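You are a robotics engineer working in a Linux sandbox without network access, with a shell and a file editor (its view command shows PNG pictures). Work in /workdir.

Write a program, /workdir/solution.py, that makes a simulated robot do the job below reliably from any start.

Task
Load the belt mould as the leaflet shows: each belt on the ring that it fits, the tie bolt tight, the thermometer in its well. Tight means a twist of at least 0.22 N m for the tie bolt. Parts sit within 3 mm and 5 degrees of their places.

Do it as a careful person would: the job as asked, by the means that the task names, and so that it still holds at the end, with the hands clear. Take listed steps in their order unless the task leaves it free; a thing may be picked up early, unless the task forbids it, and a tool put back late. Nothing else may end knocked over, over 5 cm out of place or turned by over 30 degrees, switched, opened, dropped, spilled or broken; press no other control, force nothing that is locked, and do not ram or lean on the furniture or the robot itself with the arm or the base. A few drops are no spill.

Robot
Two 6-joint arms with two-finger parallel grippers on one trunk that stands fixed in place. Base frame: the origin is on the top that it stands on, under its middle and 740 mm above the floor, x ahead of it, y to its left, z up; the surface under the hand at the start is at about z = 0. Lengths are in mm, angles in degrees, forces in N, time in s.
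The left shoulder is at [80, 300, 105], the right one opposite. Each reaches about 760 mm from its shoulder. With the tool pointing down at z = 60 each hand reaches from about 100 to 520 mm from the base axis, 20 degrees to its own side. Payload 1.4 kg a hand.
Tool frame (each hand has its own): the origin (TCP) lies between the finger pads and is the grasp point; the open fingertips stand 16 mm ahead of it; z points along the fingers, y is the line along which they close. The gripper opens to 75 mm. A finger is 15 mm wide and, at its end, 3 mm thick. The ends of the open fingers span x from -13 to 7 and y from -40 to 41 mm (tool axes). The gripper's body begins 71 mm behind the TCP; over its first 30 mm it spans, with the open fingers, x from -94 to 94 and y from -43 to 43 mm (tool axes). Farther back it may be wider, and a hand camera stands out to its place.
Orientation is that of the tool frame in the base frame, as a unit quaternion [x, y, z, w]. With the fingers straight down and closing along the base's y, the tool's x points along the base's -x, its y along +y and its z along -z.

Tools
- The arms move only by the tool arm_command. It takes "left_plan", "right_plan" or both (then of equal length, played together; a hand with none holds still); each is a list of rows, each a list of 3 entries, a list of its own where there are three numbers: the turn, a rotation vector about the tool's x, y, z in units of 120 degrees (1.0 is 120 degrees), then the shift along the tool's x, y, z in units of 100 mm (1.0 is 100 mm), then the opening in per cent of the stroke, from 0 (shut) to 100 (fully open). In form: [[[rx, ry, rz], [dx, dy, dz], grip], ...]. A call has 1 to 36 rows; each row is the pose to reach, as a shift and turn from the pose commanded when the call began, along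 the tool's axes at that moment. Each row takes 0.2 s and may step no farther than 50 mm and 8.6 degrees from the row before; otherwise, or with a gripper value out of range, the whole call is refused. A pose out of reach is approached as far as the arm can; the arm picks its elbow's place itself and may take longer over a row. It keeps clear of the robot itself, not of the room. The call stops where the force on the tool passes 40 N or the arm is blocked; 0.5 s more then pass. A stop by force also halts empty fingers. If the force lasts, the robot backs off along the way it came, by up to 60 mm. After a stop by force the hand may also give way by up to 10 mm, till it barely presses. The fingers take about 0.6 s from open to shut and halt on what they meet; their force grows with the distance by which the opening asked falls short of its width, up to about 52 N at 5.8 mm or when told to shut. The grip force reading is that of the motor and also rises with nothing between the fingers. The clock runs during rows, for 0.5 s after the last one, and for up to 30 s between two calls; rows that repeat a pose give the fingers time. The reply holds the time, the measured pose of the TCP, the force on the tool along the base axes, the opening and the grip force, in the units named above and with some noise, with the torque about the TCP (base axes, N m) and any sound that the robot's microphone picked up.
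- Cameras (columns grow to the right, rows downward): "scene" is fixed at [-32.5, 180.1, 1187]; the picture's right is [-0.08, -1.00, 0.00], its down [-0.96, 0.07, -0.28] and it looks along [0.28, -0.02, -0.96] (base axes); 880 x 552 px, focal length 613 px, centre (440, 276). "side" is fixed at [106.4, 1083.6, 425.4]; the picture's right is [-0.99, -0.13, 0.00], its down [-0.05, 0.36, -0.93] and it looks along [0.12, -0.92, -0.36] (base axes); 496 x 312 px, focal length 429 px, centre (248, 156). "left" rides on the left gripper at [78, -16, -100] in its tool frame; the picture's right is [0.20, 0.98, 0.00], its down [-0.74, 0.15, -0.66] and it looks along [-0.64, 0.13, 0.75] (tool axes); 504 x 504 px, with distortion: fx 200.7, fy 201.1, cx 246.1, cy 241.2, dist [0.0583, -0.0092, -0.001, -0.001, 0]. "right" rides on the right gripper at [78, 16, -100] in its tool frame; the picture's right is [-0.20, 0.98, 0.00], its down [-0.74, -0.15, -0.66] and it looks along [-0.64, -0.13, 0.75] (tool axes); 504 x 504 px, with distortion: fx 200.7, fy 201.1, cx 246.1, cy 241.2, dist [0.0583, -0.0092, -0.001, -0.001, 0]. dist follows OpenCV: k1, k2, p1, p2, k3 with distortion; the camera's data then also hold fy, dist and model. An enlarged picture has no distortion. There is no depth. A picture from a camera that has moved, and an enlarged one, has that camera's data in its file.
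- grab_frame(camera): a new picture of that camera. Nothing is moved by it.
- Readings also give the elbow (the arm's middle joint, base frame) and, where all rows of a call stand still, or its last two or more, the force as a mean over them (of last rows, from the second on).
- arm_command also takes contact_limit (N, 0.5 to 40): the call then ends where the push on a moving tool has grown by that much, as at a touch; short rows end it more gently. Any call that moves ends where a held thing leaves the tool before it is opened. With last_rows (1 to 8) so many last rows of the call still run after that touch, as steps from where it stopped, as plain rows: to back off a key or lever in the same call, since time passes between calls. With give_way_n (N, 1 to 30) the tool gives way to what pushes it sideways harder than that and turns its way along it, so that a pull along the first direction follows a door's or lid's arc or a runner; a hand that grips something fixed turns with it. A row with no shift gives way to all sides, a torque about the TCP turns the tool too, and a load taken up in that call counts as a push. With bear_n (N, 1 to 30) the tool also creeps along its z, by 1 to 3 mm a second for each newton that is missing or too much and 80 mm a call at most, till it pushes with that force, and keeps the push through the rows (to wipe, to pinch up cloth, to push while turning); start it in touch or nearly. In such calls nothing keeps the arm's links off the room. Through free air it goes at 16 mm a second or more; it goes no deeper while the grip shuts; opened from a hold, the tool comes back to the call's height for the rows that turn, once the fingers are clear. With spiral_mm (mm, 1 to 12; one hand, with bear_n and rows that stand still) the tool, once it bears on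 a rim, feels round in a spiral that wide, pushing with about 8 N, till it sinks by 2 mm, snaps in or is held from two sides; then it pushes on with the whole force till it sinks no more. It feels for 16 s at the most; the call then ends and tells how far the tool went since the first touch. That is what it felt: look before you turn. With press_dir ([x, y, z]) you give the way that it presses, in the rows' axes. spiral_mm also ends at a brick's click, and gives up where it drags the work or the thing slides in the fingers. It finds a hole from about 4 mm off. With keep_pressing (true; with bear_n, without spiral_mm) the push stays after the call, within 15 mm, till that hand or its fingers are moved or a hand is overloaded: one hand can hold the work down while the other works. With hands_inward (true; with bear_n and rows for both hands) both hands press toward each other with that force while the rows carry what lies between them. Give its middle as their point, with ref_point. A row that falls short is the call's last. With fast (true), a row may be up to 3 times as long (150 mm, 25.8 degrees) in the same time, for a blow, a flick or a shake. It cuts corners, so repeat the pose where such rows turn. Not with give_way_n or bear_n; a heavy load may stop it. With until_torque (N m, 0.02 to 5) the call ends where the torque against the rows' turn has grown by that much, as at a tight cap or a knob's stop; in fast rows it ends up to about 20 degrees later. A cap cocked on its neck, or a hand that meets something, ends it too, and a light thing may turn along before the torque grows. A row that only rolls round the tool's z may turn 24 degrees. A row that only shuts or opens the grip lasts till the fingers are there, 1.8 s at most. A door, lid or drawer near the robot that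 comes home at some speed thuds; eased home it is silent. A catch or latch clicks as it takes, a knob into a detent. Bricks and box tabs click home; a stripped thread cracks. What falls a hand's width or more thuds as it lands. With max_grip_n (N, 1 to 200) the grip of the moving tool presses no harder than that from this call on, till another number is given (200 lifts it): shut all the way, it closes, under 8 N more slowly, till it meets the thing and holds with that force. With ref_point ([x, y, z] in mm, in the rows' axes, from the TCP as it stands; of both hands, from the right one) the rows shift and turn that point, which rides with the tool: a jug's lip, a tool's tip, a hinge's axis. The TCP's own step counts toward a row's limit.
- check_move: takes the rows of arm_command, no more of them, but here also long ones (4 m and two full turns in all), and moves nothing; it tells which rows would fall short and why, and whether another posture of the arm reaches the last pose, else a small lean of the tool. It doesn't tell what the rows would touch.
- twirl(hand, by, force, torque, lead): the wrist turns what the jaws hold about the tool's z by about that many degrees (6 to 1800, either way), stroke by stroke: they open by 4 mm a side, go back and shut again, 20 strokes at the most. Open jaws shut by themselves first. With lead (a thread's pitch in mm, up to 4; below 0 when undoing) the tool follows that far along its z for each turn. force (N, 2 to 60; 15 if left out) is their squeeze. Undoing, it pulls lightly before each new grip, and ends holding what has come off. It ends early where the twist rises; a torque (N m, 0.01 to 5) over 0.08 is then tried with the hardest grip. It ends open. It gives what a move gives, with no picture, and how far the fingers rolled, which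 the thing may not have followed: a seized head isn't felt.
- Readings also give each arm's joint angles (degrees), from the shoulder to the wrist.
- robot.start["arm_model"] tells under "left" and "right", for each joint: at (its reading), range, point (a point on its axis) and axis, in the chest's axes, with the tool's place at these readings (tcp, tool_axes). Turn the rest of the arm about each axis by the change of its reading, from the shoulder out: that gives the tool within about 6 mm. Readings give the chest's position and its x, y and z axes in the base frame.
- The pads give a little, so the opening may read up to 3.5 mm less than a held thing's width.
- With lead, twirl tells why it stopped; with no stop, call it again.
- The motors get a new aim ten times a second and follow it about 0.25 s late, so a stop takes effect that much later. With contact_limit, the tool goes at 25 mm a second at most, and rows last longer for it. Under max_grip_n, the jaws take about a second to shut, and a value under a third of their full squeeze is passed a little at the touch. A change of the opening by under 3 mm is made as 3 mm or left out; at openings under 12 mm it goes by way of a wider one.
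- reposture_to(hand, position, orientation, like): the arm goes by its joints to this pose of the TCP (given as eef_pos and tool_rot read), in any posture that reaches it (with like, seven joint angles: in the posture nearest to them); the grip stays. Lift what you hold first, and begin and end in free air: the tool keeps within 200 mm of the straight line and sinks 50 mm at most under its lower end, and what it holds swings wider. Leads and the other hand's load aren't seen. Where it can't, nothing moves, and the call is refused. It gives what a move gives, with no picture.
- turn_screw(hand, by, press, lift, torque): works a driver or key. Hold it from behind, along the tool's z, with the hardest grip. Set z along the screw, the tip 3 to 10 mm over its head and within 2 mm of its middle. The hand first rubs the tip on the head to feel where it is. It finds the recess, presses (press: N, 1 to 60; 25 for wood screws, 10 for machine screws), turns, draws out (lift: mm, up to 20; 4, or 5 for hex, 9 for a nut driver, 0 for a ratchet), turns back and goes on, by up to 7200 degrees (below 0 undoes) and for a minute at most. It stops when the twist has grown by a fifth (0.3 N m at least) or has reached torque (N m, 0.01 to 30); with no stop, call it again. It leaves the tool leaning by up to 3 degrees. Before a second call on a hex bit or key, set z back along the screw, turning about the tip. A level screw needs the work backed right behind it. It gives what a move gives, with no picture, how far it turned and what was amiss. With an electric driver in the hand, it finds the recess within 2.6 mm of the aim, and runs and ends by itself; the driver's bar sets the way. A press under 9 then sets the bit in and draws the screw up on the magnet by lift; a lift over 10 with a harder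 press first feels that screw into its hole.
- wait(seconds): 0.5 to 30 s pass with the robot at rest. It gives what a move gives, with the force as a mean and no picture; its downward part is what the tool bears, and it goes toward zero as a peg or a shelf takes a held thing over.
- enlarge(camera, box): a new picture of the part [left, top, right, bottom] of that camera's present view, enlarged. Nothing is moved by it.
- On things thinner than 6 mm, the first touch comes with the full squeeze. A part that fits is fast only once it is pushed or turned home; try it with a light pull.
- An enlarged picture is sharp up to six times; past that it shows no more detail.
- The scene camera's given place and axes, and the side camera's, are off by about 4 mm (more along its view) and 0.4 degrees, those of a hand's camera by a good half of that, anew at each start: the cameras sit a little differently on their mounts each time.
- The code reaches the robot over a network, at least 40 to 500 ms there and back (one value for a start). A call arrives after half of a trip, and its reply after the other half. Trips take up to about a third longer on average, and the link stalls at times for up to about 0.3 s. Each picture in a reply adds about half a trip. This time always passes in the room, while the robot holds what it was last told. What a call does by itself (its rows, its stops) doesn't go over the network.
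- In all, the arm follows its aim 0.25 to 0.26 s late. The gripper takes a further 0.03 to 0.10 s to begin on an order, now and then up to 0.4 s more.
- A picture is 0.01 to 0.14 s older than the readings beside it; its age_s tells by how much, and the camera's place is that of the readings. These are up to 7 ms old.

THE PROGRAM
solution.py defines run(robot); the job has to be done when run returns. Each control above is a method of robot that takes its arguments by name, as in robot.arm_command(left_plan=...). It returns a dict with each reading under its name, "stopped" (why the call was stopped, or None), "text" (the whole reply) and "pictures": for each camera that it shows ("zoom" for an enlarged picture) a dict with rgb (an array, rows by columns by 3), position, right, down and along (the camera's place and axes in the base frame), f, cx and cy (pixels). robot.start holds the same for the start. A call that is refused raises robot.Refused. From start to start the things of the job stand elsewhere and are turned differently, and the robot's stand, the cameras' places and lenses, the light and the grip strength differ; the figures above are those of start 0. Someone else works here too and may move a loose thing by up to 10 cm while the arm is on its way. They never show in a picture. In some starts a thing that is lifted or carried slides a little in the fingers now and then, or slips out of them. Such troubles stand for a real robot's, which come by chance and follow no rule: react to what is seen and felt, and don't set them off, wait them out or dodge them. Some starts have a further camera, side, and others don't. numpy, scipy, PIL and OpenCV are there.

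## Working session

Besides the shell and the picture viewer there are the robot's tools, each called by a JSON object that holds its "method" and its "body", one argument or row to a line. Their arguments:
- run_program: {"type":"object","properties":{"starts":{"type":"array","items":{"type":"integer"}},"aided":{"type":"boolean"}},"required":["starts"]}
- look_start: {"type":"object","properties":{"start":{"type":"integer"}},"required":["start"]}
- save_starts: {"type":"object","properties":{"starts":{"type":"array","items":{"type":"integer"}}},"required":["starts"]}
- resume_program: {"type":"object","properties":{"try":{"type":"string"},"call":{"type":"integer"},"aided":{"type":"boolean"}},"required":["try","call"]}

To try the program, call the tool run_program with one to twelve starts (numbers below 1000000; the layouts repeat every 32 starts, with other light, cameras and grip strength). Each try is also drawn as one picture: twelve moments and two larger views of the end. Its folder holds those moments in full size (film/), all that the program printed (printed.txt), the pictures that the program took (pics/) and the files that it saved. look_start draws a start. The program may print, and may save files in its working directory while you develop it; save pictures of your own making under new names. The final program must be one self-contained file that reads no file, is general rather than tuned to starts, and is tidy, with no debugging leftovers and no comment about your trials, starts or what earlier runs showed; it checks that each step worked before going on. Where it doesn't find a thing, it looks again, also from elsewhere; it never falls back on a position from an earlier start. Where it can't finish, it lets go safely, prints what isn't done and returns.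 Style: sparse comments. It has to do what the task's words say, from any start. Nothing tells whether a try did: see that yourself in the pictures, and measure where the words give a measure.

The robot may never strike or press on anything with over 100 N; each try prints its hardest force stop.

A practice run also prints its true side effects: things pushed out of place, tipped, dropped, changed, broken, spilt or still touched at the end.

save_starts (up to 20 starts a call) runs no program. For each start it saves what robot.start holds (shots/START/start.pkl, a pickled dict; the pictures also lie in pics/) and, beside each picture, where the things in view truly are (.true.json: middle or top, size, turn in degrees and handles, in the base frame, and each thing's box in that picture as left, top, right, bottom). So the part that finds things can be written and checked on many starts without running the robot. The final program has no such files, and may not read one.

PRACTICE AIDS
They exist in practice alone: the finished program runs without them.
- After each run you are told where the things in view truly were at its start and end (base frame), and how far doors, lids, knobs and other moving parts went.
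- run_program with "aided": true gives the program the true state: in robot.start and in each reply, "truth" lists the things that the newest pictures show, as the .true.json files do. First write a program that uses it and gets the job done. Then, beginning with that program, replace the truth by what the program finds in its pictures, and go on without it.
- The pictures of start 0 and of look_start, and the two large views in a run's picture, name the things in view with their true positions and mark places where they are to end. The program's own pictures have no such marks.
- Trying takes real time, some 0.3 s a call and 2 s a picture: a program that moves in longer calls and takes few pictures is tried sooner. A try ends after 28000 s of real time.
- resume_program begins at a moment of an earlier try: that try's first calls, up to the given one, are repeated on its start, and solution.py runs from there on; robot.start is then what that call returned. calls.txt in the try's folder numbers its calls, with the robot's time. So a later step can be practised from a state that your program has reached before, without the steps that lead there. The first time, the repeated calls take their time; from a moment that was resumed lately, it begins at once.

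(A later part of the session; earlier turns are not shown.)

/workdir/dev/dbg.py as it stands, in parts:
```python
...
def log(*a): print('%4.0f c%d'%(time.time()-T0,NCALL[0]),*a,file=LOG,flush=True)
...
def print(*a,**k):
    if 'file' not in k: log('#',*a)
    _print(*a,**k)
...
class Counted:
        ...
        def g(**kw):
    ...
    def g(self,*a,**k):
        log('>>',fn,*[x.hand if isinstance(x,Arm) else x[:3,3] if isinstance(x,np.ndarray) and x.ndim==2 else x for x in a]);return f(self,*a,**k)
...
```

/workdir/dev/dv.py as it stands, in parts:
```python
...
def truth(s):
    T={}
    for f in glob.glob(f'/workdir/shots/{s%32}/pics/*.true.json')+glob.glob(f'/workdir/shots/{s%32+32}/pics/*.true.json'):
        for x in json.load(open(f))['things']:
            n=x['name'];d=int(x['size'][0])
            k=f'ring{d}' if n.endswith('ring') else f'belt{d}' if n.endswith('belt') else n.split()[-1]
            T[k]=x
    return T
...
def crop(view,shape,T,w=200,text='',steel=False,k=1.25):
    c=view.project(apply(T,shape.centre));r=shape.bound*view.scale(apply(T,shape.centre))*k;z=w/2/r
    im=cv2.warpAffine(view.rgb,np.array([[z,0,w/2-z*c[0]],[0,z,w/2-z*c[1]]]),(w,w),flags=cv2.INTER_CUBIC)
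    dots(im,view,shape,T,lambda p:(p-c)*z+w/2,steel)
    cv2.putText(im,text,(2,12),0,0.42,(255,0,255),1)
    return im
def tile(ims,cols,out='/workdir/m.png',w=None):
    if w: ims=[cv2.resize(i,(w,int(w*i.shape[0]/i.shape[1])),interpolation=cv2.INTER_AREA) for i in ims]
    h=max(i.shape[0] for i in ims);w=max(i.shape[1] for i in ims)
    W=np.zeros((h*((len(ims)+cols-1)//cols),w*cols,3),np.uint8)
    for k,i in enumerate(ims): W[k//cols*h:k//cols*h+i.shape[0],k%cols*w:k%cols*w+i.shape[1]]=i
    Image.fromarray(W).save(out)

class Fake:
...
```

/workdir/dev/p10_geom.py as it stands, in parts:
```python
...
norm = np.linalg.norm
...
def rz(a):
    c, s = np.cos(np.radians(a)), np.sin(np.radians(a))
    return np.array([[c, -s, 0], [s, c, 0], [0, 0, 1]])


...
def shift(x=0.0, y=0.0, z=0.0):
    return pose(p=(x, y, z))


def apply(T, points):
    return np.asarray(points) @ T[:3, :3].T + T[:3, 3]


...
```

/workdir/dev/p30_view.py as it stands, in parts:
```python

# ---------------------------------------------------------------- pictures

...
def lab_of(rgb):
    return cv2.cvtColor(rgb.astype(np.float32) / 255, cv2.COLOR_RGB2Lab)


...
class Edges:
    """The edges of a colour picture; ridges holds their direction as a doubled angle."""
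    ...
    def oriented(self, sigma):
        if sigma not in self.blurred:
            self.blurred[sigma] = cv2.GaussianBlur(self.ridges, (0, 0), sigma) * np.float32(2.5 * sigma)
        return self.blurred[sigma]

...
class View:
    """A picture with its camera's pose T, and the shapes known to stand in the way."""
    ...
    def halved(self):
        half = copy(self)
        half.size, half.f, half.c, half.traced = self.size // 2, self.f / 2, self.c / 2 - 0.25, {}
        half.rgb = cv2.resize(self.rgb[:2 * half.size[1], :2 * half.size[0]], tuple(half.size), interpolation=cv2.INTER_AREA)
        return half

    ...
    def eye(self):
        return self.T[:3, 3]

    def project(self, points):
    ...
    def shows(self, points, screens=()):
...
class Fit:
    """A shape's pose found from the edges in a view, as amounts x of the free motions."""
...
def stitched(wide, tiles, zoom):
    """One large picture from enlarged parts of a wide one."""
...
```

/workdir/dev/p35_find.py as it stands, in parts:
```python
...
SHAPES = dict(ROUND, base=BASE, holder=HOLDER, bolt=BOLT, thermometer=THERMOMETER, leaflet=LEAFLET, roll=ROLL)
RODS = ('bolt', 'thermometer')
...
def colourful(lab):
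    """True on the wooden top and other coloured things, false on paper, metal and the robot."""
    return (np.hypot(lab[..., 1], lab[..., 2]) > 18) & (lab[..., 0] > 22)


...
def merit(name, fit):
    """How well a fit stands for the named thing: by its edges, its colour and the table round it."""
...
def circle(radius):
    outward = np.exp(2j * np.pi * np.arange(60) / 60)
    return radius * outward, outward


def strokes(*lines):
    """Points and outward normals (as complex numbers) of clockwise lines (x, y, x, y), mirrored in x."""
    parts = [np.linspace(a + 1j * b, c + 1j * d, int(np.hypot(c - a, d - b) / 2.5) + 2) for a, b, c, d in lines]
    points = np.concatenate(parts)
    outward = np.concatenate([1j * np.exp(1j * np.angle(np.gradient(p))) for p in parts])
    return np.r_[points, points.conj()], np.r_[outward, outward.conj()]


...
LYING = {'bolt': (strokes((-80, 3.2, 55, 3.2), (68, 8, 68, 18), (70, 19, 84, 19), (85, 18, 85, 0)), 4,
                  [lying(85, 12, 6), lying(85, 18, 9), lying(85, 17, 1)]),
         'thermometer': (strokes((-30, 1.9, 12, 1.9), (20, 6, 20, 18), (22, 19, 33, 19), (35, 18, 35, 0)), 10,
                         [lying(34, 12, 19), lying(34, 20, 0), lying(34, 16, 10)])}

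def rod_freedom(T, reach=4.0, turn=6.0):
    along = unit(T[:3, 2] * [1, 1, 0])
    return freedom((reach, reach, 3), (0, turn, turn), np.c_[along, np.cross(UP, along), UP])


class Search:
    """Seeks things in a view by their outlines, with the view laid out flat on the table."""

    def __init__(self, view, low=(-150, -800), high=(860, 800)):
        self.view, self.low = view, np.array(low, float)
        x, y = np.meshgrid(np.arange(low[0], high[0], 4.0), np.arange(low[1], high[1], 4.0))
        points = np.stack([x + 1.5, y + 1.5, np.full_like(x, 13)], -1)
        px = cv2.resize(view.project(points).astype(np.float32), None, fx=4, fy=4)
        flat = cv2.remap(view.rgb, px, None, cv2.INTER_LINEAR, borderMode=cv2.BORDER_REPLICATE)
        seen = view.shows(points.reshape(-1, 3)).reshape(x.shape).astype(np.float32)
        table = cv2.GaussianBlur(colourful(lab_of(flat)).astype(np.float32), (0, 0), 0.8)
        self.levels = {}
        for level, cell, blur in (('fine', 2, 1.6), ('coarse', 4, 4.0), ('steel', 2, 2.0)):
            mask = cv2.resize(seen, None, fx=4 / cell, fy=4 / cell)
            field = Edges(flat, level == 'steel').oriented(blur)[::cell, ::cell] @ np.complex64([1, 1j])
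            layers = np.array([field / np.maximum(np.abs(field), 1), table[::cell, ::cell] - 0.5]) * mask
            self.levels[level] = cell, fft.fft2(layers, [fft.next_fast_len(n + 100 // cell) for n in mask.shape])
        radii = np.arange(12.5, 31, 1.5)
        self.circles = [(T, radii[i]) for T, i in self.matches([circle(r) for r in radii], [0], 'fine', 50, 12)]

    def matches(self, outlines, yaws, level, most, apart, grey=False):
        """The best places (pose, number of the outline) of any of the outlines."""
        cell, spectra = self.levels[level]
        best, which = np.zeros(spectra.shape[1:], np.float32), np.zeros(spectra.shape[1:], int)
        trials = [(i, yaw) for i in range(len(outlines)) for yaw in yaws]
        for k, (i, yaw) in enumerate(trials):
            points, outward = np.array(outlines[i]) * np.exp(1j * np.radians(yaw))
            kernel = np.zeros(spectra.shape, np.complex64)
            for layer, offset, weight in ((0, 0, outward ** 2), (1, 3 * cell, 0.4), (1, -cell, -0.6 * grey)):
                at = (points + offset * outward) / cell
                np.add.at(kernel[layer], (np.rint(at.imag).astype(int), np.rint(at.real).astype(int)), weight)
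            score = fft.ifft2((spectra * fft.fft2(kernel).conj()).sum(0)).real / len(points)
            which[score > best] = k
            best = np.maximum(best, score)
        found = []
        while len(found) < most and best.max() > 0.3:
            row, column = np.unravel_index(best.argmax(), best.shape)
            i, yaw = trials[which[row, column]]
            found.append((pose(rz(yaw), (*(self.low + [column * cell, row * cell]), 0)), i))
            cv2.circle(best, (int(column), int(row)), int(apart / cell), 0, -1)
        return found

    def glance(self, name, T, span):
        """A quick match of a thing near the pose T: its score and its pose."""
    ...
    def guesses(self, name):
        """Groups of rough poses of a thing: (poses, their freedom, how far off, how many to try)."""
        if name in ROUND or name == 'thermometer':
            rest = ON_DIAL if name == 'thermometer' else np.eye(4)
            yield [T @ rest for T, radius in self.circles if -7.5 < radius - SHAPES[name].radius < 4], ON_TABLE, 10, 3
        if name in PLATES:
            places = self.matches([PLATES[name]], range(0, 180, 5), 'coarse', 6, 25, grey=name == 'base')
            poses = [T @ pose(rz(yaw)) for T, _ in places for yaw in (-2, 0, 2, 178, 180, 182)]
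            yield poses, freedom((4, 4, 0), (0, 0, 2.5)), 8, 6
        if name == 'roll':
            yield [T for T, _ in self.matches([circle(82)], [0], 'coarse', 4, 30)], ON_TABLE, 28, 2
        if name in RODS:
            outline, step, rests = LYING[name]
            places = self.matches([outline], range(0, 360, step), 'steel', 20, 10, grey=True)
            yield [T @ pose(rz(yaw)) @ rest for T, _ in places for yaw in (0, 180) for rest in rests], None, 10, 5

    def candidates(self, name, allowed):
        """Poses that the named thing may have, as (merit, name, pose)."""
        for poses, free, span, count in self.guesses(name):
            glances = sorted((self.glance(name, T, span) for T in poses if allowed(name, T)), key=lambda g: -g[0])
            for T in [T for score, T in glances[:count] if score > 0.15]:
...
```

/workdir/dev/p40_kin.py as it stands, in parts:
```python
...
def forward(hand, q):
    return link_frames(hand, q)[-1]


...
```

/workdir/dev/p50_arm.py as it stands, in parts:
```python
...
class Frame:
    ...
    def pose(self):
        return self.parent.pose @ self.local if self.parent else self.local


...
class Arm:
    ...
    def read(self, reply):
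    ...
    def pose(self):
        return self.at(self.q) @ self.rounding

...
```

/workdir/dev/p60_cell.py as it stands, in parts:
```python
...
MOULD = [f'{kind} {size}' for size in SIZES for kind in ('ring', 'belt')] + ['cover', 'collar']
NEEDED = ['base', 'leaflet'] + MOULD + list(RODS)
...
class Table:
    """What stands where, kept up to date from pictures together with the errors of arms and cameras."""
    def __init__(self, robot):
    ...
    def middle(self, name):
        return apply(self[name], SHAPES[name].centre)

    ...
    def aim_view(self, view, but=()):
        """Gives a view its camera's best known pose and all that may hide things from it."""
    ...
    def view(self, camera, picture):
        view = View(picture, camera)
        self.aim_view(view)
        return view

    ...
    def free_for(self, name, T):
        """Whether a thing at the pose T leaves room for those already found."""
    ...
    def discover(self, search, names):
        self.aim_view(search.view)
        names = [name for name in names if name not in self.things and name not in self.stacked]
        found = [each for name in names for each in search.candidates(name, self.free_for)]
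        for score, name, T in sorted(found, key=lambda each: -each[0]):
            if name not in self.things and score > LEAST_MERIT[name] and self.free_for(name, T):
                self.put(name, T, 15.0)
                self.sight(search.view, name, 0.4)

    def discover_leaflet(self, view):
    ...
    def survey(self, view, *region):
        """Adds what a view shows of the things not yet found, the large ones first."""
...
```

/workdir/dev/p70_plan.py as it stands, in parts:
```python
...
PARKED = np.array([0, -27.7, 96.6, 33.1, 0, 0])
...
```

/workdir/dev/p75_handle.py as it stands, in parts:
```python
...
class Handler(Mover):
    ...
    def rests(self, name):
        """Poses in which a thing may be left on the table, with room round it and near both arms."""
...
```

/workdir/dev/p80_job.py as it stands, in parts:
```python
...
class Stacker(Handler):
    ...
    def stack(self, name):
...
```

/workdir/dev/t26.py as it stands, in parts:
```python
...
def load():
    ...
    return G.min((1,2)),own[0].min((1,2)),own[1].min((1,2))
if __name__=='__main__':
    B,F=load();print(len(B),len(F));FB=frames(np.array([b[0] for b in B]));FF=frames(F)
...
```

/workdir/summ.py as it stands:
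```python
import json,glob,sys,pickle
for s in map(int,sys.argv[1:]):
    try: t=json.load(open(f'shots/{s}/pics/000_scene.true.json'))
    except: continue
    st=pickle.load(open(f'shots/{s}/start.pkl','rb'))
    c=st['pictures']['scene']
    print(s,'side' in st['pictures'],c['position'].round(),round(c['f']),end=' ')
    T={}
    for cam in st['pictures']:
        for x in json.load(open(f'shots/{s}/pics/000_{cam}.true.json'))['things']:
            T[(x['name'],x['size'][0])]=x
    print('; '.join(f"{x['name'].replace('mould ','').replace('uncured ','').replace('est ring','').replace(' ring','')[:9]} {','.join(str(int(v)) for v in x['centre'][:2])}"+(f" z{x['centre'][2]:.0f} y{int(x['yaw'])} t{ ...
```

View /workdir/m.png

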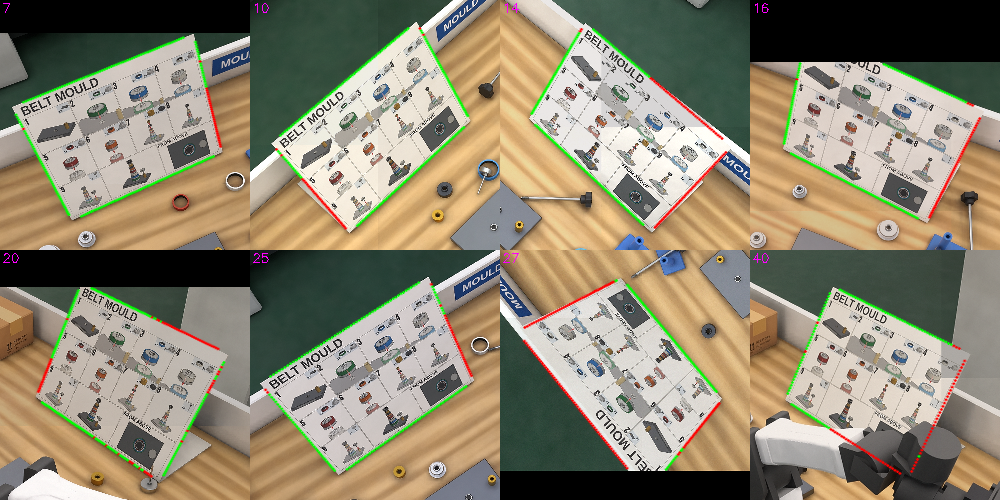

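```bash
cd /workdir && grep -E 'survey|>>|#|TRUE.*(therm|dial)' runs/030_start43/log.txt | cut -c1-200 | head -40; ls runs/030_start43 | grep '^s'; python summ.py 11 | tail -22
```

```text
   6 c2 >> look_from_above ['base', 'leaflet', 'ring 60', 'belt 60', 'ring 54', 'belt 54', 'ring 48', 'belt 48', 'ring 42', 'belt 42', 'ring 36', 'belt 36', 'cover', 'collar', 'bolt', 'thermometer']
  50 c14 survey scene 11s  missing ['thermometer']
  94 c26 survey scene 1s [] missing ['thermometer']
 139 c38 survey scene 1s [] missing ['thermometer']
 188 c50 survey scene 1s [] missing ['thermometer']
 299 c72 >> stack ring 60
 429 c93 >> stack belt 60
 546 c120 >> stack ring 54
 617 c140 >> stack belt 54
 702 c160 >> stack ring 48
 772 c179 >> stack belt 48
 883 c207 >> stack ring 42
 943 c223 >> stack belt 42
 970 c230   TRUE dial thermomet 0 [ 372. -361.   11.] -> [ 401. -389.   12.] tilt 72
 973 c231   TRUE dial thermomet 0 [ 401. -389.   12.] -> [ 400. -405.   12.] tilt 72
1024 c241 >> stack ring 36
1092 c259 >> stack belt 36
1159 c274 >> stack cover
1222 c290 >> stack collar
1304 c307 >> insert bolt
1504 c352 >> tighten bolt
1864 c406 >> look_from_above ['thermometer']
1892 c418 survey scene 2s [] missing ['thermometer']
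1920 c430 survey scene 1s [] missing ['thermometer']
1946 c442 survey scene 1s [] missing ['thermometer']
1973 c454 survey scene 1s [] missing ['thermometer']
1973 c454 >> look_around ['thermometer']
1987 c458 survey right 1s [] missing ['thermometer']
1997 c460 survey right 1s [] missing ['thermometer']
2003 c461 # insert thermometer: right arm stopped: row 16 (row 16: the arm would meet the other arm; short by 12.0 mm and 2.0 degrees)
2003 c461 >> recover right arm stopped: row 16 (row 16: the arm would meet the other arm; short by 12.0 mm and 2.0 degrees) 1
2003 c461 >> look_from_above ['thermometer']
2004 c462 # insert thermometer: left arm stopped: row 1 (row 1: the arm would meet the other arm; short by 6.0 mm and 1.0 degrees)
2004 c462 >> recover left arm stopped: row 1 (row 1: the arm would meet the other arm; short by 6.0 mm and 1.0 degrees) 2
2004 c462 >> look_from_above ['thermometer']
2034 c473 survey scene 1s [] missing ['thermometer']
2064 c485 survey scene 3s [] missing ['thermometer']
2095 c497 survey scene 2s [] missing ['thermometer']
2124 c509 survey scene 1s [] missing ['thermometer']
2124 c509 >> look_around ['thermometer']
s014.jpg
s026.jpg
s038.jpg
s050.jpg
s418.jpg
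s430.jpg
s442.jpg
s454.jpg
s473.jpg
s485.jpg
s497.jpg
s509.jpg
solution.py
11 True [ 224.  403. 1123.] 509 larg 421,193; belt 440,-357; large 433,483; belt 214,-355; medium 527,364; belt 588,-267; small 228,391; belt 337,-318; small 189,122; belt 430,-23; cover 269,274; thrust co 373,305; dial ther 372,-361 z11 y-56 t72; tie bolt 296,-137 z12 y-169 t84; bolt hold 456,-236 z45 y-90 t0; base 305,100 z24 y-90 t0
```

```bash
cd /workdir/dev && cat > t29.py <<'E'
from dv import *
ims=[]
for run,ck,pt,ns in (('030_start43',72,(372,-361,11),(14,38)),('030_start43',406,(400,-405,11),(418,442))):
    st=pickle.load(open(f'../runs/{run}/ck_{ck}.pkl','rb'));v=View(st['pics']['scene']);p=(v.project(np.array(pt,float))+.5)*2.4
    for n in ns:
        im=np.array(Image.open(f'../runs/{run}/s{n:03d}.jpg'));x,y=np.int32(p);ims.append(cv2.resize(im[max(y-100,0):y+100,x-120:x+120],None,fx=2,fy=2,interpolation=cv2.INTER_CUBIC))
tile(ims,2)
E
python t29.py; ls ../runs/030_start43/pics | head -30; cat t20.py
```

```text
000_left.json
000_left.png
000_right.json
000_right.png
000_scene.json
000_scene.png
000_side.json
000_side.png
007_scene.json
007_scene.png
008_zoom.json
008_zoom.png
009_zoom.json
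009_zoom.png
010_zoom.json
010_zoom.png
011_zoom.json
011_zoom.png
012_zoom.json
012_zoom.png
013_zoom.json
013_zoom.png
014_zoom.json
014_zoom.png
015_zoom.json
015_zoom.png
017_zoom.json
017_zoom.png
021_scene.json
021_scene.png
exec(open('dev/dv.py').read())
import resource
def tk(n): return n.replace(' ','').replace('roll','belting')
ims=[]
_c=Search.candidates
def cand(self,name,allowed):
    r=list(_c(self,name,allowed))
    if 0: print('   ',name,[(round(m,2),int(norm((T[:3,3]-tr[name]['centre'])[:2]))) for m,_,T in r])
    return r
Search.candidates=cand
class R: pass
for s in map(int,sys.argv[1:]):
    L=pickle.load(open(f'runs/009_start{s}/log.pkl','rb'));tr=truth(s)
    r=R();r.start=L[0][1];tb=Table(r)
    for S in [l for l in L if l[0]=='scene']:
        t=time.time()
        for a,q in zip(tb.arms.values(),S[3]): a.q=q;a.told=forward(a.hand,q);a.rounding=np.eye(4)
        v=tb.view('scene',stitched(S[1],S[2],2.4));tb.survey(v)
        bad=[(n,int(norm((tb.middle(n)-tr[tk(n)]['centre'])[:2]))) for n in tb.things if tk(n) in tr]
        print(s,'%.1f'%(time.time()-t),'missing',[n for n in NEEDED if n not in tb.things],(inv(tb['base'])@tb['leaflet'])[:3,3].round() if 'leaflet' in tb.things else None,[n for n in('holder','roll') if n not in tb.things],'off',[b for b in bad if b[1]>15])
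    v.screens=[]
    if 'leaflet' in tb.things: ims.append(crop(v,LEAFLET,tb['leaflet'],250,str(s),True,1.1))
    del v
print(resource.getrusage(0).ru_maxrss/1e3)
tile(ims,4)
```

View /workdir/m.png

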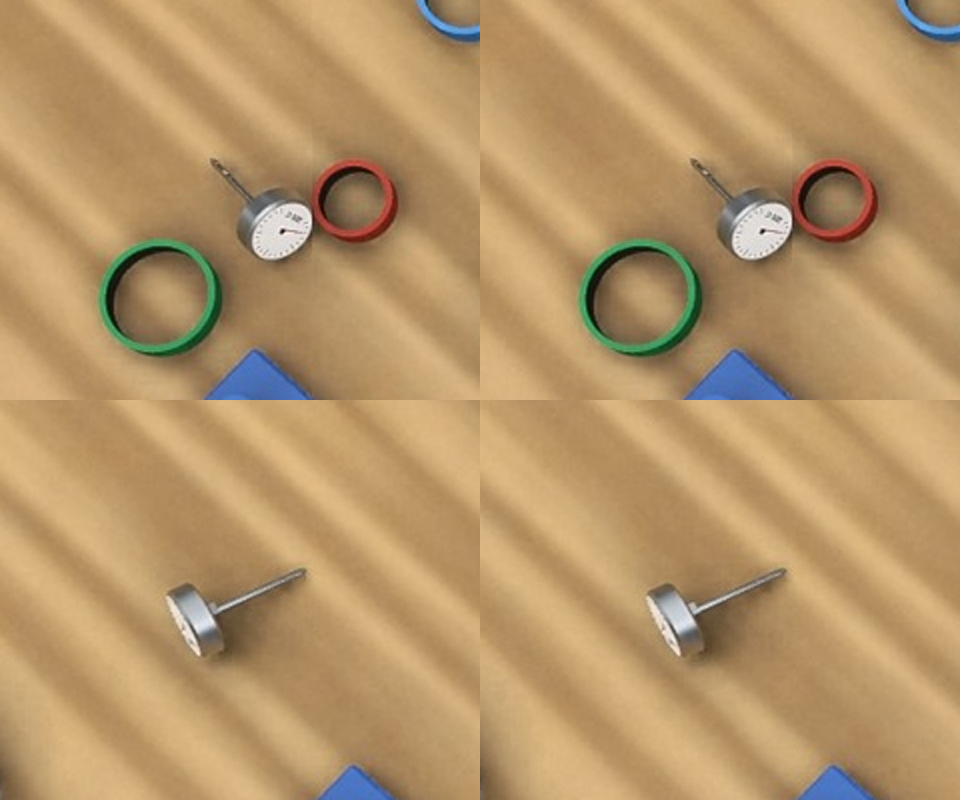

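```bash
cd /workdir/dev && cat > t30.py <<'E'
from dv import *
from multiprocessing import Pool
OLD=np.array([0, -27.7, 96.6, 33.1, 0, 0])
def tk(n): return n.replace(' ','').replace('roll','belting')
def cases():
    out=[]
    for d in sorted(glob.glob('/workdir/runs/0[2-9]*_start*')):
        ck=sorted(glob.glob(d+'/ck_*.pkl'));ss=sorted(glob.glob(d+'/s0[01]*.jpg'))
        if ck and ss and int(d.split('/')[-1][:3])>=29: out.append((int(d.split('start')[1]),ss[0],ck[0],None))
    out.append((43,'/workdir/runs/030_start43/s418.jpg','/workdir/runs/030_start43/ck_406.pkl',(400,-405,11)))
    out+=[(s,None,None,None) for s in (7,10,14,16,20,25,27,40)]
    return out
class R: pass
def setup(c):
    s,f,ck,alt=c;r=R()
    if f:
        r.start=dict(Fake(s).start,pictures=pickle.load(open(ck,'rb'))['pics']);w=r.start['pictures']['scene']
        pic=dict(w,f=w['f']*2.4,cx=w['cx']*2.4,cy=w['cy']*2.4,rgb=np.array(Image.open(f)))
        P=OLD if int(f.split('/')[-2][:3])<32 else PARKED
        qs=[P+[80*k,0,0,0,0,0] for k in (1,-1)]
    else:
        L=pickle.load(open(f'/workdir/runs/009_start{s}/log.pkl','rb'));r.start=L[0][1];S=[l for l in L if l[0]=='scene'][0];qs=S[3];pic=stitched(S[1],S[2],2.4)
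    tb=Table(r)
    for a,q in zip(tb.arms.values(),qs): a.q=q;a.told=forward(a.hand,q);a.rounding=np.eye(4)
    return tb,tb.view('scene',pic)
def one(c):
    s,f,ck,alt=c;tr=truth(s);tb,v=setup(c);rec={}
    if alt: tr['thermometer']=dict(centre=alt,tilt=72)
    _c=Search.candidates
    def cand(self,name,allowed):
        r=list(_c(self,name,allowed));rec[name]=r;return r
    Search.candidates=cand;t=time.time();tb.survey(v);Search.candidates=_c
    o=f'{s:3d} {time.time()-t:4.1f}s ';ims=[]
    for n in RODS:
        if n not in tr: o+=f'{n} no truth';continue
        d=[(m,norm((apply(T,SHAPES[n].centre)-tr[n]['centre'])[:2]),T) for m,_,T in rec[n]]
        good=max([x for x in d if x[1]<16],key=lambda x:x[0],default=(0,0,None));bad=max([x for x in d if x[1]>=16],key=lambda x:x[0],default=(0,0,None))
        o+=f'{n[:4]} t{tr[n]["tilt"]:3.0f} good {good[0]:.2f} bad {bad[0]:.2f}@{bad[1]:3.0f} | '
        v.screens=[]
        if n=='thermometer': ims.append(crop(v,SHAPES[n],good[2] if good[2] is not None else shift(*tr[n]['centre'])@shift(z=-34),140,f'{s} {good[0]:.2f}',True))
    o+=str([n for n in NEEDED if n not in tb.things] if not alt else '')+str([(n,int(norm((tb.middle(n)-tr[tk(n)]['centre'])[:2]))) for n in tb.things if not alt and tk(n) in tr and norm((tb.middle(n)-tr[tk(n)]['centre'])[:2])>16])
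    return o,ims
if __name__=='__main__':
    cs=[c for c in cases() if len(sys.argv)<2 or str(c[0]) in sys.argv[1:]]
    with Pool(4) as p: rs=p.map(one,cs,1)
    for o,_ in rs: print(o)
    tile([i for _,x in rs for i in x],7)
E
nproc; free -g | head -2; time python t30.py
```

```text
2
               total        used        free      shared  buff/cache   available
Mem:               3           0           3           0           0           3
 33 12.1s bolt t 84 good 0.84 bad 0.00@  0 | ther t180 good 0.43 bad 0.30@560 | ['belt 54', 'thermometer'][]
 34 14.9s bolt t 84 good 0.77 bad 0.00@  0 | ther t180 good 0.25 bad 0.31@322 | ['thermometer'][]
 35 17.1s bolt t 84 good 0.79 bad 0.00@  0 | ther t180 good 0.63 bad 0.24@830 | [][]
 37 17.7s bolt t 84 good 0.75 bad 0.77@ 17 | ther t 90 good 0.00 bad 0.32@527 | ['thermometer'][('base', 16), ('belt 42', 16), ('belt 36', 16), ('belt 60', 16), ('ring 42', 16), ('ring 60', 17), ('ring 54', 17), ('collar', 16), ('ring 48', 17), ('belt 48', 16), ('cover', 16), ('bolt', 16)]
 39 13.9s bolt t 79 good 0.82 bad 0.00@  0 | ther t180 good 0.53 bad 0.33@168 | [][]
 36 16.0s bolt t 84 good 0.80 bad 0.00@  0 | ther t180 good 0.63 bad 0.60@236 | [][]
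 38 17.0s bolt t 84 good 0.79 bad 0.00@  0 | ther t180 good 0.49 bad 0.25@374 | [][]
 41 15.8s bolt t 84 good 0.77 bad 0.00@  0 | ther t180 good 0.60 bad 0.27@553 | [][('leaflet', 18)]
 42 12.4s bolt t 84 good 0.69 bad 0.04@564 | ther t 75 good 0.00 bad 0.24@391 | ['belt 54', 'thermometer'][]
 43 14.7s bolt t 84 good 0.80 bad 0.00@  0 | ther t 72 good 0.00 bad 0.35@506 | ['collar', 'thermometer'][]
 44 18.9s bolt t 84 good 0.55 bad 0.00@  0 | ther t180 good 0.60 bad 0.19@820 | [][]
 45 15.5s bolt t 84 good 0.76 bad 0.78@ 17 | ther t 72 good 0.62 bad 0.32@255 | [][('bolt', 17)]
 46 14.6s bolt t 84 good 0.78 bad 0.00@  0 | ther t 90 good 0.51 bad 0.18@201 | [][]
 47 15.3s bolt t 88 good 0.74 bad 0.19@456 | ther t 66 good 0.75 bad 0.23@462 | ['belt 36'][]
 48 15.0s bolt t 89 good 0.69 bad 0.00@  0 | ther t 90 good 0.54 bad 0.31@299 | ['belt 54'][]
 49 15.3s bolt t 84 good 0.79 bad 0.00@  0 | ther t 90 good 0.57 bad 0.31@351 | [][]
 50 14.1s bolt t 84 good 0.85 bad 0.25@260 | ther t 90 good 0.51 bad 0.27@279 | ['base', 'leaflet', 'ring 60', 'ring 54', 'belt 42', 'ring 36'][]
 43  9.9s bolt t 84 good 0.00 bad 0.31@393 | ther t 72 good 0.00 bad 0.35@557 | []
  7 14.6s bolt t 79 good 0.00 bad 0.40@993 | ther t180 good 0.69 bad 0.23@165 | ['belt 48', 'bolt'][]
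 10 12.7s bolt t 84 good 0.73 bad 0.31@480 | ther t 75 good 0.68 bad 0.11@431 | ['belt 60', 'belt 48'][]
 14 13.9s bolt t 84 good 0.78 bad 0.58@ 28 | ther t 90 good 0.60 bad 0.23@198 | ['ring 54'][]
 16 15.2s bolt t 89 good 0.00 bad 0.23@734 | ther t 90 good 0.00 bad 0.26@468 | ['ring 54', 'ring 48', 'belt 48', 'bolt', 'thermometer'][]
 20 14.7s bolt t 84 good 0.69 bad 0.37@1081 | ther t180 good 0.00 bad 0.22@527 | ['ring 54', 'belt 54', 'collar', 'thermometer'][]
 25 14.6s bolt t 84 good 0.77 bad 0.00@  0 | ther t180 good 0.00 bad 0.26@299 | ['belt 42', 'belt 36', 'thermometer'][]
 27 14.0s bolt t 83 good 0.73 bad 0.00@  0 | ther t 90 good 0.60 bad 0.24@344 | ['belt 36'][]
 40 10.7s bolt t 87 good 0.00 bad 0.25@917 | ther t180 good 0.00 bad 0.26@210 | ['ring 48', 'belt 42', 'bolt', 'thermometer'][]
real	1m40.210s
user	3m14.252s
sys	0m2.632s
```

View /workdir/m.png

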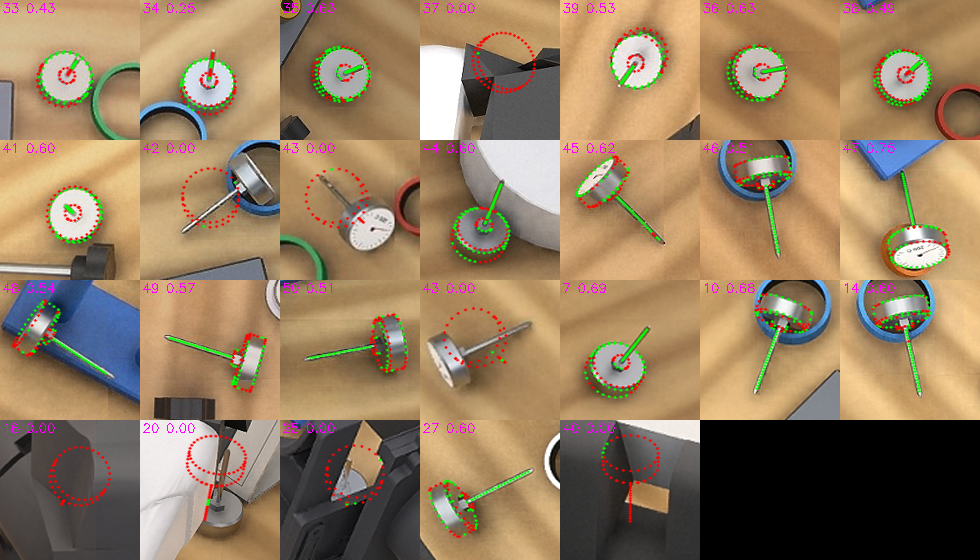

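```bash
cd /workdir/dev && python - <<'E'
import re
s=open('p35_find.py').read()
s=s.replace("""            yield [T @ pose(rz(yaw)) @ rest for T, _ in places for yaw in (0, 180) for rest in rests], None, 10, 5
""","""            yield [T @ pose(rz(yaw)) @ rest for T, _ in places for yaw in (0, 180) for rest in rests], None, 10, 5
            heads = self.matches([circle(12), circle(17)], [0], 'coarse', 8, 25, grey=True)
            head = shift(z=SHAPES[name].top / 2 - HEADS[name])
            yield [T @ pose(rz(yaw)) @ rest @ head for T, _ in heads for yaw in range(0, 360, 12)
                   for rest in rests[:2]], None, 8, 5
""")
s=s.replace("""def rod_freedom(""","""HEADS = {'bolt': 161, 'thermometer': 62}


def rod_freedom(""").replace("\n\n\nHEADS","\nHEADS")
open('p35_find.py','w').write(s)
E
cat > t31.py <<'E'
from t30 import *
import dv
def one2(c):
    s,f,ck,alt=c;tr=truth(s);tb,v=setup(c)
    if alt: tr['thermometer']=dict(centre=alt,tilt=72)
    search=Search(v);tb.discover(search,['base','holder','roll']);tb.discover(search,MOULD);tb.aim_view(v)
    name='thermometer';o=f'{s}\n';self=search
    for poses,free,span,count in self.guesses(name):
        t=time.time()
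        gl=sorted((self.glance(name,T,span) for T in poses if tb.free_for(name,T)),key=lambda g:-g[0])
        o+='  group %d %.1fs: '%(len(poses),time.time()-t)
        for sc,T in gl[:count]:
            fit=Fit(self.view,SHAPES[name],T,rod_freedom(T) if free is None else free,True)
            f2=Fit(self.view,SHAPES[name],T,rod_freedom(T) if free is None else free,False)
            o+='[g%.2f d%3.0f s%.2f m%.2f|s%.2f m%.2f] '%(sc,norm((apply(fit.T,SHAPES[name].centre)-tr[name]['centre'])[:2]),fit.support,merit(name,fit),f2.support,merit(name,f2))
        o+='\n'
    return o
if __name__=='__main__':
    cs=[c for c in cases() if str(c[0]) in sys.argv[1:]]
    with Pool(2) as p: print(''.join(p.map(one2,cs,1)))
E
python t31.py 33 34 42 43 46
```

```text
33
  group 28 0.0s: [g0.47 d 14 s0.61 m0.43|s0.70 m0.70] [g0.29 d196 s0.49 m0.13|s0.49 m0.12] [g0.23 d511 s0.30 m0.03|s0.30 m0.02] 
  group 120 0.5s: [g0.50 d560 s0.46 m0.17|s0.49 m0.18] [g0.47 d556 s0.60 m0.18|s0.50 m0.15] [g0.47 d557 s0.53 m0.21|s0.50 m0.21] [g0.46 d534 s0.56 m0.22|s0.52 m0.20] [g0.46 d560 s0.51 m0.30|s0.49 m0.28] 
  group 480 0.7s: [g0.57 d123 s0.55 m0.14|s0.54 m0.14] [g0.55 d122 s0.48 m0.10|s0.54 m0.11] [g0.52 d121 s0.53 m0.18|s0.50 m0.10] [g0.50 d122 s0.47 m0.09|s0.47 m0.14] [g0.48 d116 s0.54 m0.12|s0.53 m0.11] 
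34
  group 28 0.1s: [g0.43 d  5 s0.49 m0.25|s0.72 m0.72] [g0.29 d316 s0.44 m0.09|s0.39 m0.05] [g0.23 d632 s0.32 m0.06|s0.29 m0.03] 
  group 120 0.3s: [g0.48 d322 s0.55 m0.31|s0.57 m0.24] [g0.45 d323 s0.51 m0.24|s0.54 m0.25] [g0.45 d324 s0.54 m0.25|s0.53 m0.25] [g0.39 d342 s0.47 m0.07|s0.49 m0.17] [g0.38 d344 s0.52 m0.18|s0.50 m0.11] 
  group 480 0.8s: [g0.60 d118 s0.65 m0.25|s0.59 m0.11] [g0.58 d116 s0.62 m0.15|s0.64 m0.15] [g0.57 d118 s0.58 m0.11|s0.61 m0.12] [g0.57 d117 s0.50 m0.10|s0.60 m0.12] [g0.56 d114 s0.67 m0.26|s0.60 m0.17] 
42
  group 30 0.0s: [g0.31 d188 s0.43 m0.08|s0.38 m0.05] [g0.26 d 47 s0.33 m0.09|s0.37 m0.04] [g0.15 d277 s0.42 m0.08|s0.33 m0.05] 
  group 120 0.5s: [g0.41 d480 s0.54 m0.15|s0.51 m0.23] [g0.39 d478 s0.54 m0.15|s0.47 m0.13] [g0.37 d489 s0.54 m0.16|s0.50 m0.27] [g0.37 d520 s0.46 m0.23|s0.45 m0.22] [g0.36 d  9 s0.61 m0.53|s0.75 m0.65] 
  group 480 0.7s: [g0.41 d304 s0.50 m0.11|s0.52 m0.19] [g0.39 d315 s0.49 m0.14|s0.47 m0.11] [g0.38 d307 s0.46 m0.12|s0.46 m0.08] [g0.38 d288 s0.48 m0.16|s0.40 m0.09] [g0.38 d293 s0.46 m0.08|s0.46 m0.08] 
43
  group 27 0.0s: [g0.35 d 16 s0.49 m0.24|s0.49 m0.35] [g0.22 d594 s0.33 m0.09|s0.35 m0.09] [g0.17 d658 s0.44 m0.20|s0.58 m0.35] 
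  group 120 0.4s: [g0.61 d506 s0.67 m0.21|s0.59 m0.19] [g0.46 d548 s0.49 m0.22|s0.47 m0.21] [g0.43 d506 s0.57 m0.35|s0.52 m0.32] [g0.43 d676 s0.33 m0.13|s0.55 m0.14] [g0.40 d517 s0.49 m0.22|s0.46 m0.13] 
  group 480 0.9s: [g0.66 d 25 s0.52 m0.12|s0.69 m0.39] [g0.61 d 28 s0.65 m0.31|s0.58 m0.13] [g0.60 d 32 s0.57 m0.16|s0.59 m0.13] [g0.59 d 49 s0.55 m0.15|s0.62 m0.13] [g0.57 d 55 s0.62 m0.20|s0.56 m0.12] 
46
  group 30 0.1s: [g0.26 d614 s0.30 m0.04|s0.37 m0.05] [g0.26 d234 s0.41 m0.10|s0.42 m0.07] [g0.18 d186 s0.33 m0.17|s0.34 m0.20] 
  group 120 0.3s: [g0.45 d  5 s0.59 m0.51|s0.64 m0.57] [g0.42 d  5 s0.59 m0.51|s0.64 m0.56] [g0.42 d201 s0.59 m0.18|s0.52 m0.25] [g0.41 d  3 s0.54 m0.43|s0.56 m0.43] [g0.41 d199 s0.57 m0.10|s0.53 m0.26] 
  group 480 0.6s: [g0.41 d599 s0.40 m0.10|s0.57 m0.13] [g0.39 d601 s0.51 m0.24|s0.64 m0.19] [g0.38 d570 s0.53 m0.25|s0.44 m0.08] [g0.38 d596 s0.50 m0.12|s0.60 m0.14] [g0.38 d603 s0.58 m0.23|s0.46 m0.10] 
43
  group 32 0.1s: [g0.24 d326 s0.33 m0.10|s0.24 m0.04] [g0.21 d619 s0.27 m0.05|s0.32 m0.12] [g0.21 d595 s0.22 m0.02|s0.22 m0.02] 
  group 120 0.4s: [g0.47 d598 s0.51 m0.23|s0.51 m0.23] [g0.44 d557 s0.57 m0.35|s0.55 m0.34] [g0.43 d704 s0.38 m0.16|s0.53 m0.12] [g0.42 d568 s0.48 m0.13|s0.46 m0.13] [g0.41 d599 s0.47 m0.21|s0.43 m0.20] 
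  group 480 0.7s: [g0.31 d635 s0.38 m0.07|s0.39 m0.05] [g0.30 d359 s0.40 m0.05|s0.39 m0.05] [g0.30 d320 s0.46 m0.11|s0.30 m0.03] [g0.30 d340 s0.36 m0.06|s0.36 m0.04] [g0.29 d346 s0.41 m0.08|s0.35 m0.03] 
```

```bash
cd /workdir/dev && cat > t31.py <<'E'
from t30 import *
def one2(c):
    s,f,ck,alt=c;tr=truth(s);tb,v=setup(c)
    if alt: tr['thermometer']=dict(centre=alt,tilt=72)
    search=Search(v);tb.discover(search,['base','holder','roll'])
    if 'base' in tb.things: tb.discover_leaflet(v.halved())
    tb.discover(search,MOULD);tb.aim_view(v)
    name='thermometer';o=f'{s} ';c0=np.array(tr[name]['centre'])
    o+=str([int(norm((T[:3,3]-c0)[:2])) for T,_ in search.matches([circle(12),circle(17)],[0],'coarse',12,25,grey=True) if tb.free_for(name,T@LYING[name][2][0]@shift(z=-28))])
    search=Search(v)
    o+=str([int(norm((T[:3,3]-c0)[:2])) for T,_ in search.matches([circle(12),circle(17)],[0],'coarse',8,25,grey=True)])
    o+=str([int(norm((T[:3,3]-c0)[:2])) for T,_ in search.matches([circle(13),circle(18)],[0],'fine',8,25,grey=True)])
    return o+'\n'
if __name__=='__main__':
    cs=[c for c in cases() if str(c[0]) in sys.argv[1:]]
    with Pool(2) as p: print(''.join(p.map(one2,cs,1)))
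E
python t31.py 33 34 42 43 45 46 47 48 49 27 10
```

```text
33 [326, 512, 15, 91, 269, 503, 231][11, 91, 326, 269, 381, 234, 245, 199][15, 326, 91, 270, 248, 509, 233, 198]
34 [350, 111, 8, 85, 620, 179][115, 88, 4, 260, 182, 405, 367, 811][260, 6, 116, 88, 178, 349, 590, 399]
42 [269, 303, 269, 439][266, 303, 313, 273, 130, 436, 55, 259][300, 311, 265, 255, 273, 435, 87, 33]
43 [29, 341, 55, 162][337, 21, 53, 508, 154, 231, 661, 754][511, 17, 54, 337, 757, 230, 156, 635]
45 [333, 575, 143, 318, 254, 736][143, 322, 330, 258, 595, 10, 108, 386][333, 320, 141, 367, 261, 10, 577, 810]
46 [111, 230, 487, 533][111, 230, 528, 481, 555, 468, 556, 503][555, 230, 540, 108, 85, 570, 530, 40]
47 [473, 650, 24, 248, 413, 247][24, 243, 469, 421, 558, 451, 245, 241][469, 244, 246, 24, 381, 229, 640, 421]
48 [528, 405, 398, 450, 172, 262, 423][407, 181, 262, 432, 189, 459, 397, 673][399, 263, 182, 407, 434, 462, 187, 453]
49 [195, 330, 146, 226, 587][323, 190, 145, 575, 225, 52, 76, 24][190, 143, 318, 70, 50, 221, 375, 284]
43 [395, 848, 24][399, 844, 864, 29, 1072, 711, 373, 1041][846, 864, 409, 370, 710, 688, 1072, 318]
10 [272, 261, 299, 25][257, 327, 274, 299, 25, 146, 273, 103][326, 300, 275, 259, 265, 430, 36, 493]
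27 [600, 499, 74, 546, 731][587, 726, 495, 75, 246, 712, 448, 185][589, 497, 707, 79, 447, 246, 141, 185]
```

```bash
cd /workdir/dev && python - <<'E'
s=open('p35_find.py').read()
a=s.index("    def __init__(self, view, low=(-150, -800)");b=s.index("    def matches(")
s=s[:a]+'''    def __init__(self, view, low=(-150, -800), high=(860, 800)):
        self.view, self.low = view, np.array(low, float)
        x, y = np.meshgrid(np.arange(low[0], high[0], 4.0), np.arange(low[1], high[1], 4.0))
        self.points = np.stack([x + 1.5, y + 1.5, np.full_like(x, 13)], -1)
        px = cv2.resize(view.project(self.points).astype(np.float32), None, fx=4, fy=4)
        flat = cv2.remap(view.rgb, px, None, cv2.INTER_LINEAR, borderMode=cv2.BORDER_REPLICATE)
        table = cv2.GaussianBlur(colourful(lab_of(flat)).astype(np.float32), (0, 0), 0.8)
        self.layers = {}
        for level, cell, blur in (('fine', 2, 1.6), ('coarse', 4, 4.0), ('steel', 2, 2.0)):
            field = Edges(flat, level == 'steel').oriented(blur)[::cell, ::cell] @ np.complex64([1, 1j])
            self.layers[level] = cell, np.array([field / np.maximum(np.abs(field), 1), table[::cell, ::cell] - 0.5])

    def blank_out(self):
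        """Leaves out what is hidden by the things known so far."""
        seen = self.view.shows(self.points.reshape(-1, 3)).reshape(self.points.shape[:2])
        seen, self.levels = cv2.erode(seen.astype(np.float32), np.ones((3, 3))), {}
        for level, (cell, layers) in self.layers.items():
            mask = cv2.resize(seen, None, fx=4 / cell, fy=4 / cell)
            self.levels[level] = cell, fft.fft2(layers * mask, [fft.next_fast_len(n + 100 // cell) for n in mask.shape])
        radii = np.arange(12.5, 31, 1.5)
        self.circles = [(T, radii[i]) for T, i in self.matches([circle(r) for r in radii], [0], 'fine', 50, 12)]

'''+s[b:]
open('p35_find.py','w').write(s)
s=open('p60_cell.py').read()
s=s.replace('''        self.aim_view(search.view)
        names = [name for name in names if name not in self.things and name not in self.stacked]
''','''        names = [name for name in names if name not in self.things and name not in self.stacked]
        if not names:
            return
        self.aim_view(search.view)
        search.blank_out()
''')
open('p60_cell.py','w').write(s)
E
cat > t31.py <<'E'
from t30 import *
def one2(c):
    s,f,ck,alt=c;tr=truth(s);tb,v=setup(c)
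    if alt: tr['thermometer']=dict(centre=alt,tilt=72)
    search=Search(v);tb.discover(search,['base','holder','roll'])
    if 'base' in tb.things: tb.discover_leaflet(v.halved())
    tb.discover(search,MOULD);tb.discover(search,['bolt']);tb.aim_view(v);search.blank_out()
    name='thermometer';o=f'{s} ';c0=np.array(tr[name]['centre'])
    def rank(ms,lim): return next((i for i,(T,_) in enumerate(ms) if norm((T[:3,3]-c0)[:2])<lim),-1),len(ms)
    o+=' coarse %s'%(rank(search.matches([circle(12),circle(17)],[0],'coarse',20,25,grey=True),45),)
    o+=' fine %s'%(rank(search.matches([circle(13),circle(18)],[0],'fine',20,25,grey=True),45),)
    for lv in ('steel','fine'):
      for ol in (LYING[name][0],strokes((-30,1.9,10,1.9),(20,12,24,17),(30,17,38,8))):
        o+=' %s %s'%(lv,rank(search.matches([ol],range(0,360,10),lv,20,10,grey=True),25))
    return o+'\n'
if __name__=='__main__':
    cs=[c for c in cases() if str(c[0]) in sys.argv[1:]]
    with Pool(2) as p: print(''.join(p.map(one2,cs,1)))
E
python t31.py 42 43 45 46 47 48 49 27 10 14
```

```text
42  coarse (3, 20) fine (-1, 20) steel (0, 20) steel (0, 20) fine (0, 20) fine (0, 20)
43  coarse (0, 20) fine (0, 20) steel (-1, 20) steel (-1, 20) fine (-1, 20) fine (-1, 20)
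45  coarse (2, 20) fine (2, 20) steel (0, 20) steel (0, 20) fine (0, 20) fine (1, 20)
46  coarse (7, 20) fine (5, 20) steel (0, 20) steel (0, 20) fine (0, 20) fine (0, 20)
47  coarse (0, 20) fine (1, 20) steel (0, 20) steel (1, 20) fine (1, 20) fine (1, 20)
48  coarse (-1, 20) fine (-1, 20) steel (0, 20) steel (2, 20) fine (0, 20) fine (0, 20)
49  coarse (3, 20) fine (11, 20) steel (0, 20) steel (0, 20) fine (0, 20) fine (0, 20)
43  coarse (4, 20) fine (16, 20) steel (0, 20) steel (0, 20) fine (0, 20) fine (0, 20)
10  coarse (2, 20) fine (3, 20) steel (0, 20) steel (0, 20) fine (0, 20) fine (0, 20)
14  coarse (2, 20) fine (4, 20) steel (0, 20) steel (0, 20) fine (0, 20) fine (0, 20)
27  coarse (5, 20) fine (10, 20) steel (0, 20) steel (0, 20) fine (0, 20) fine (0, 20)
```

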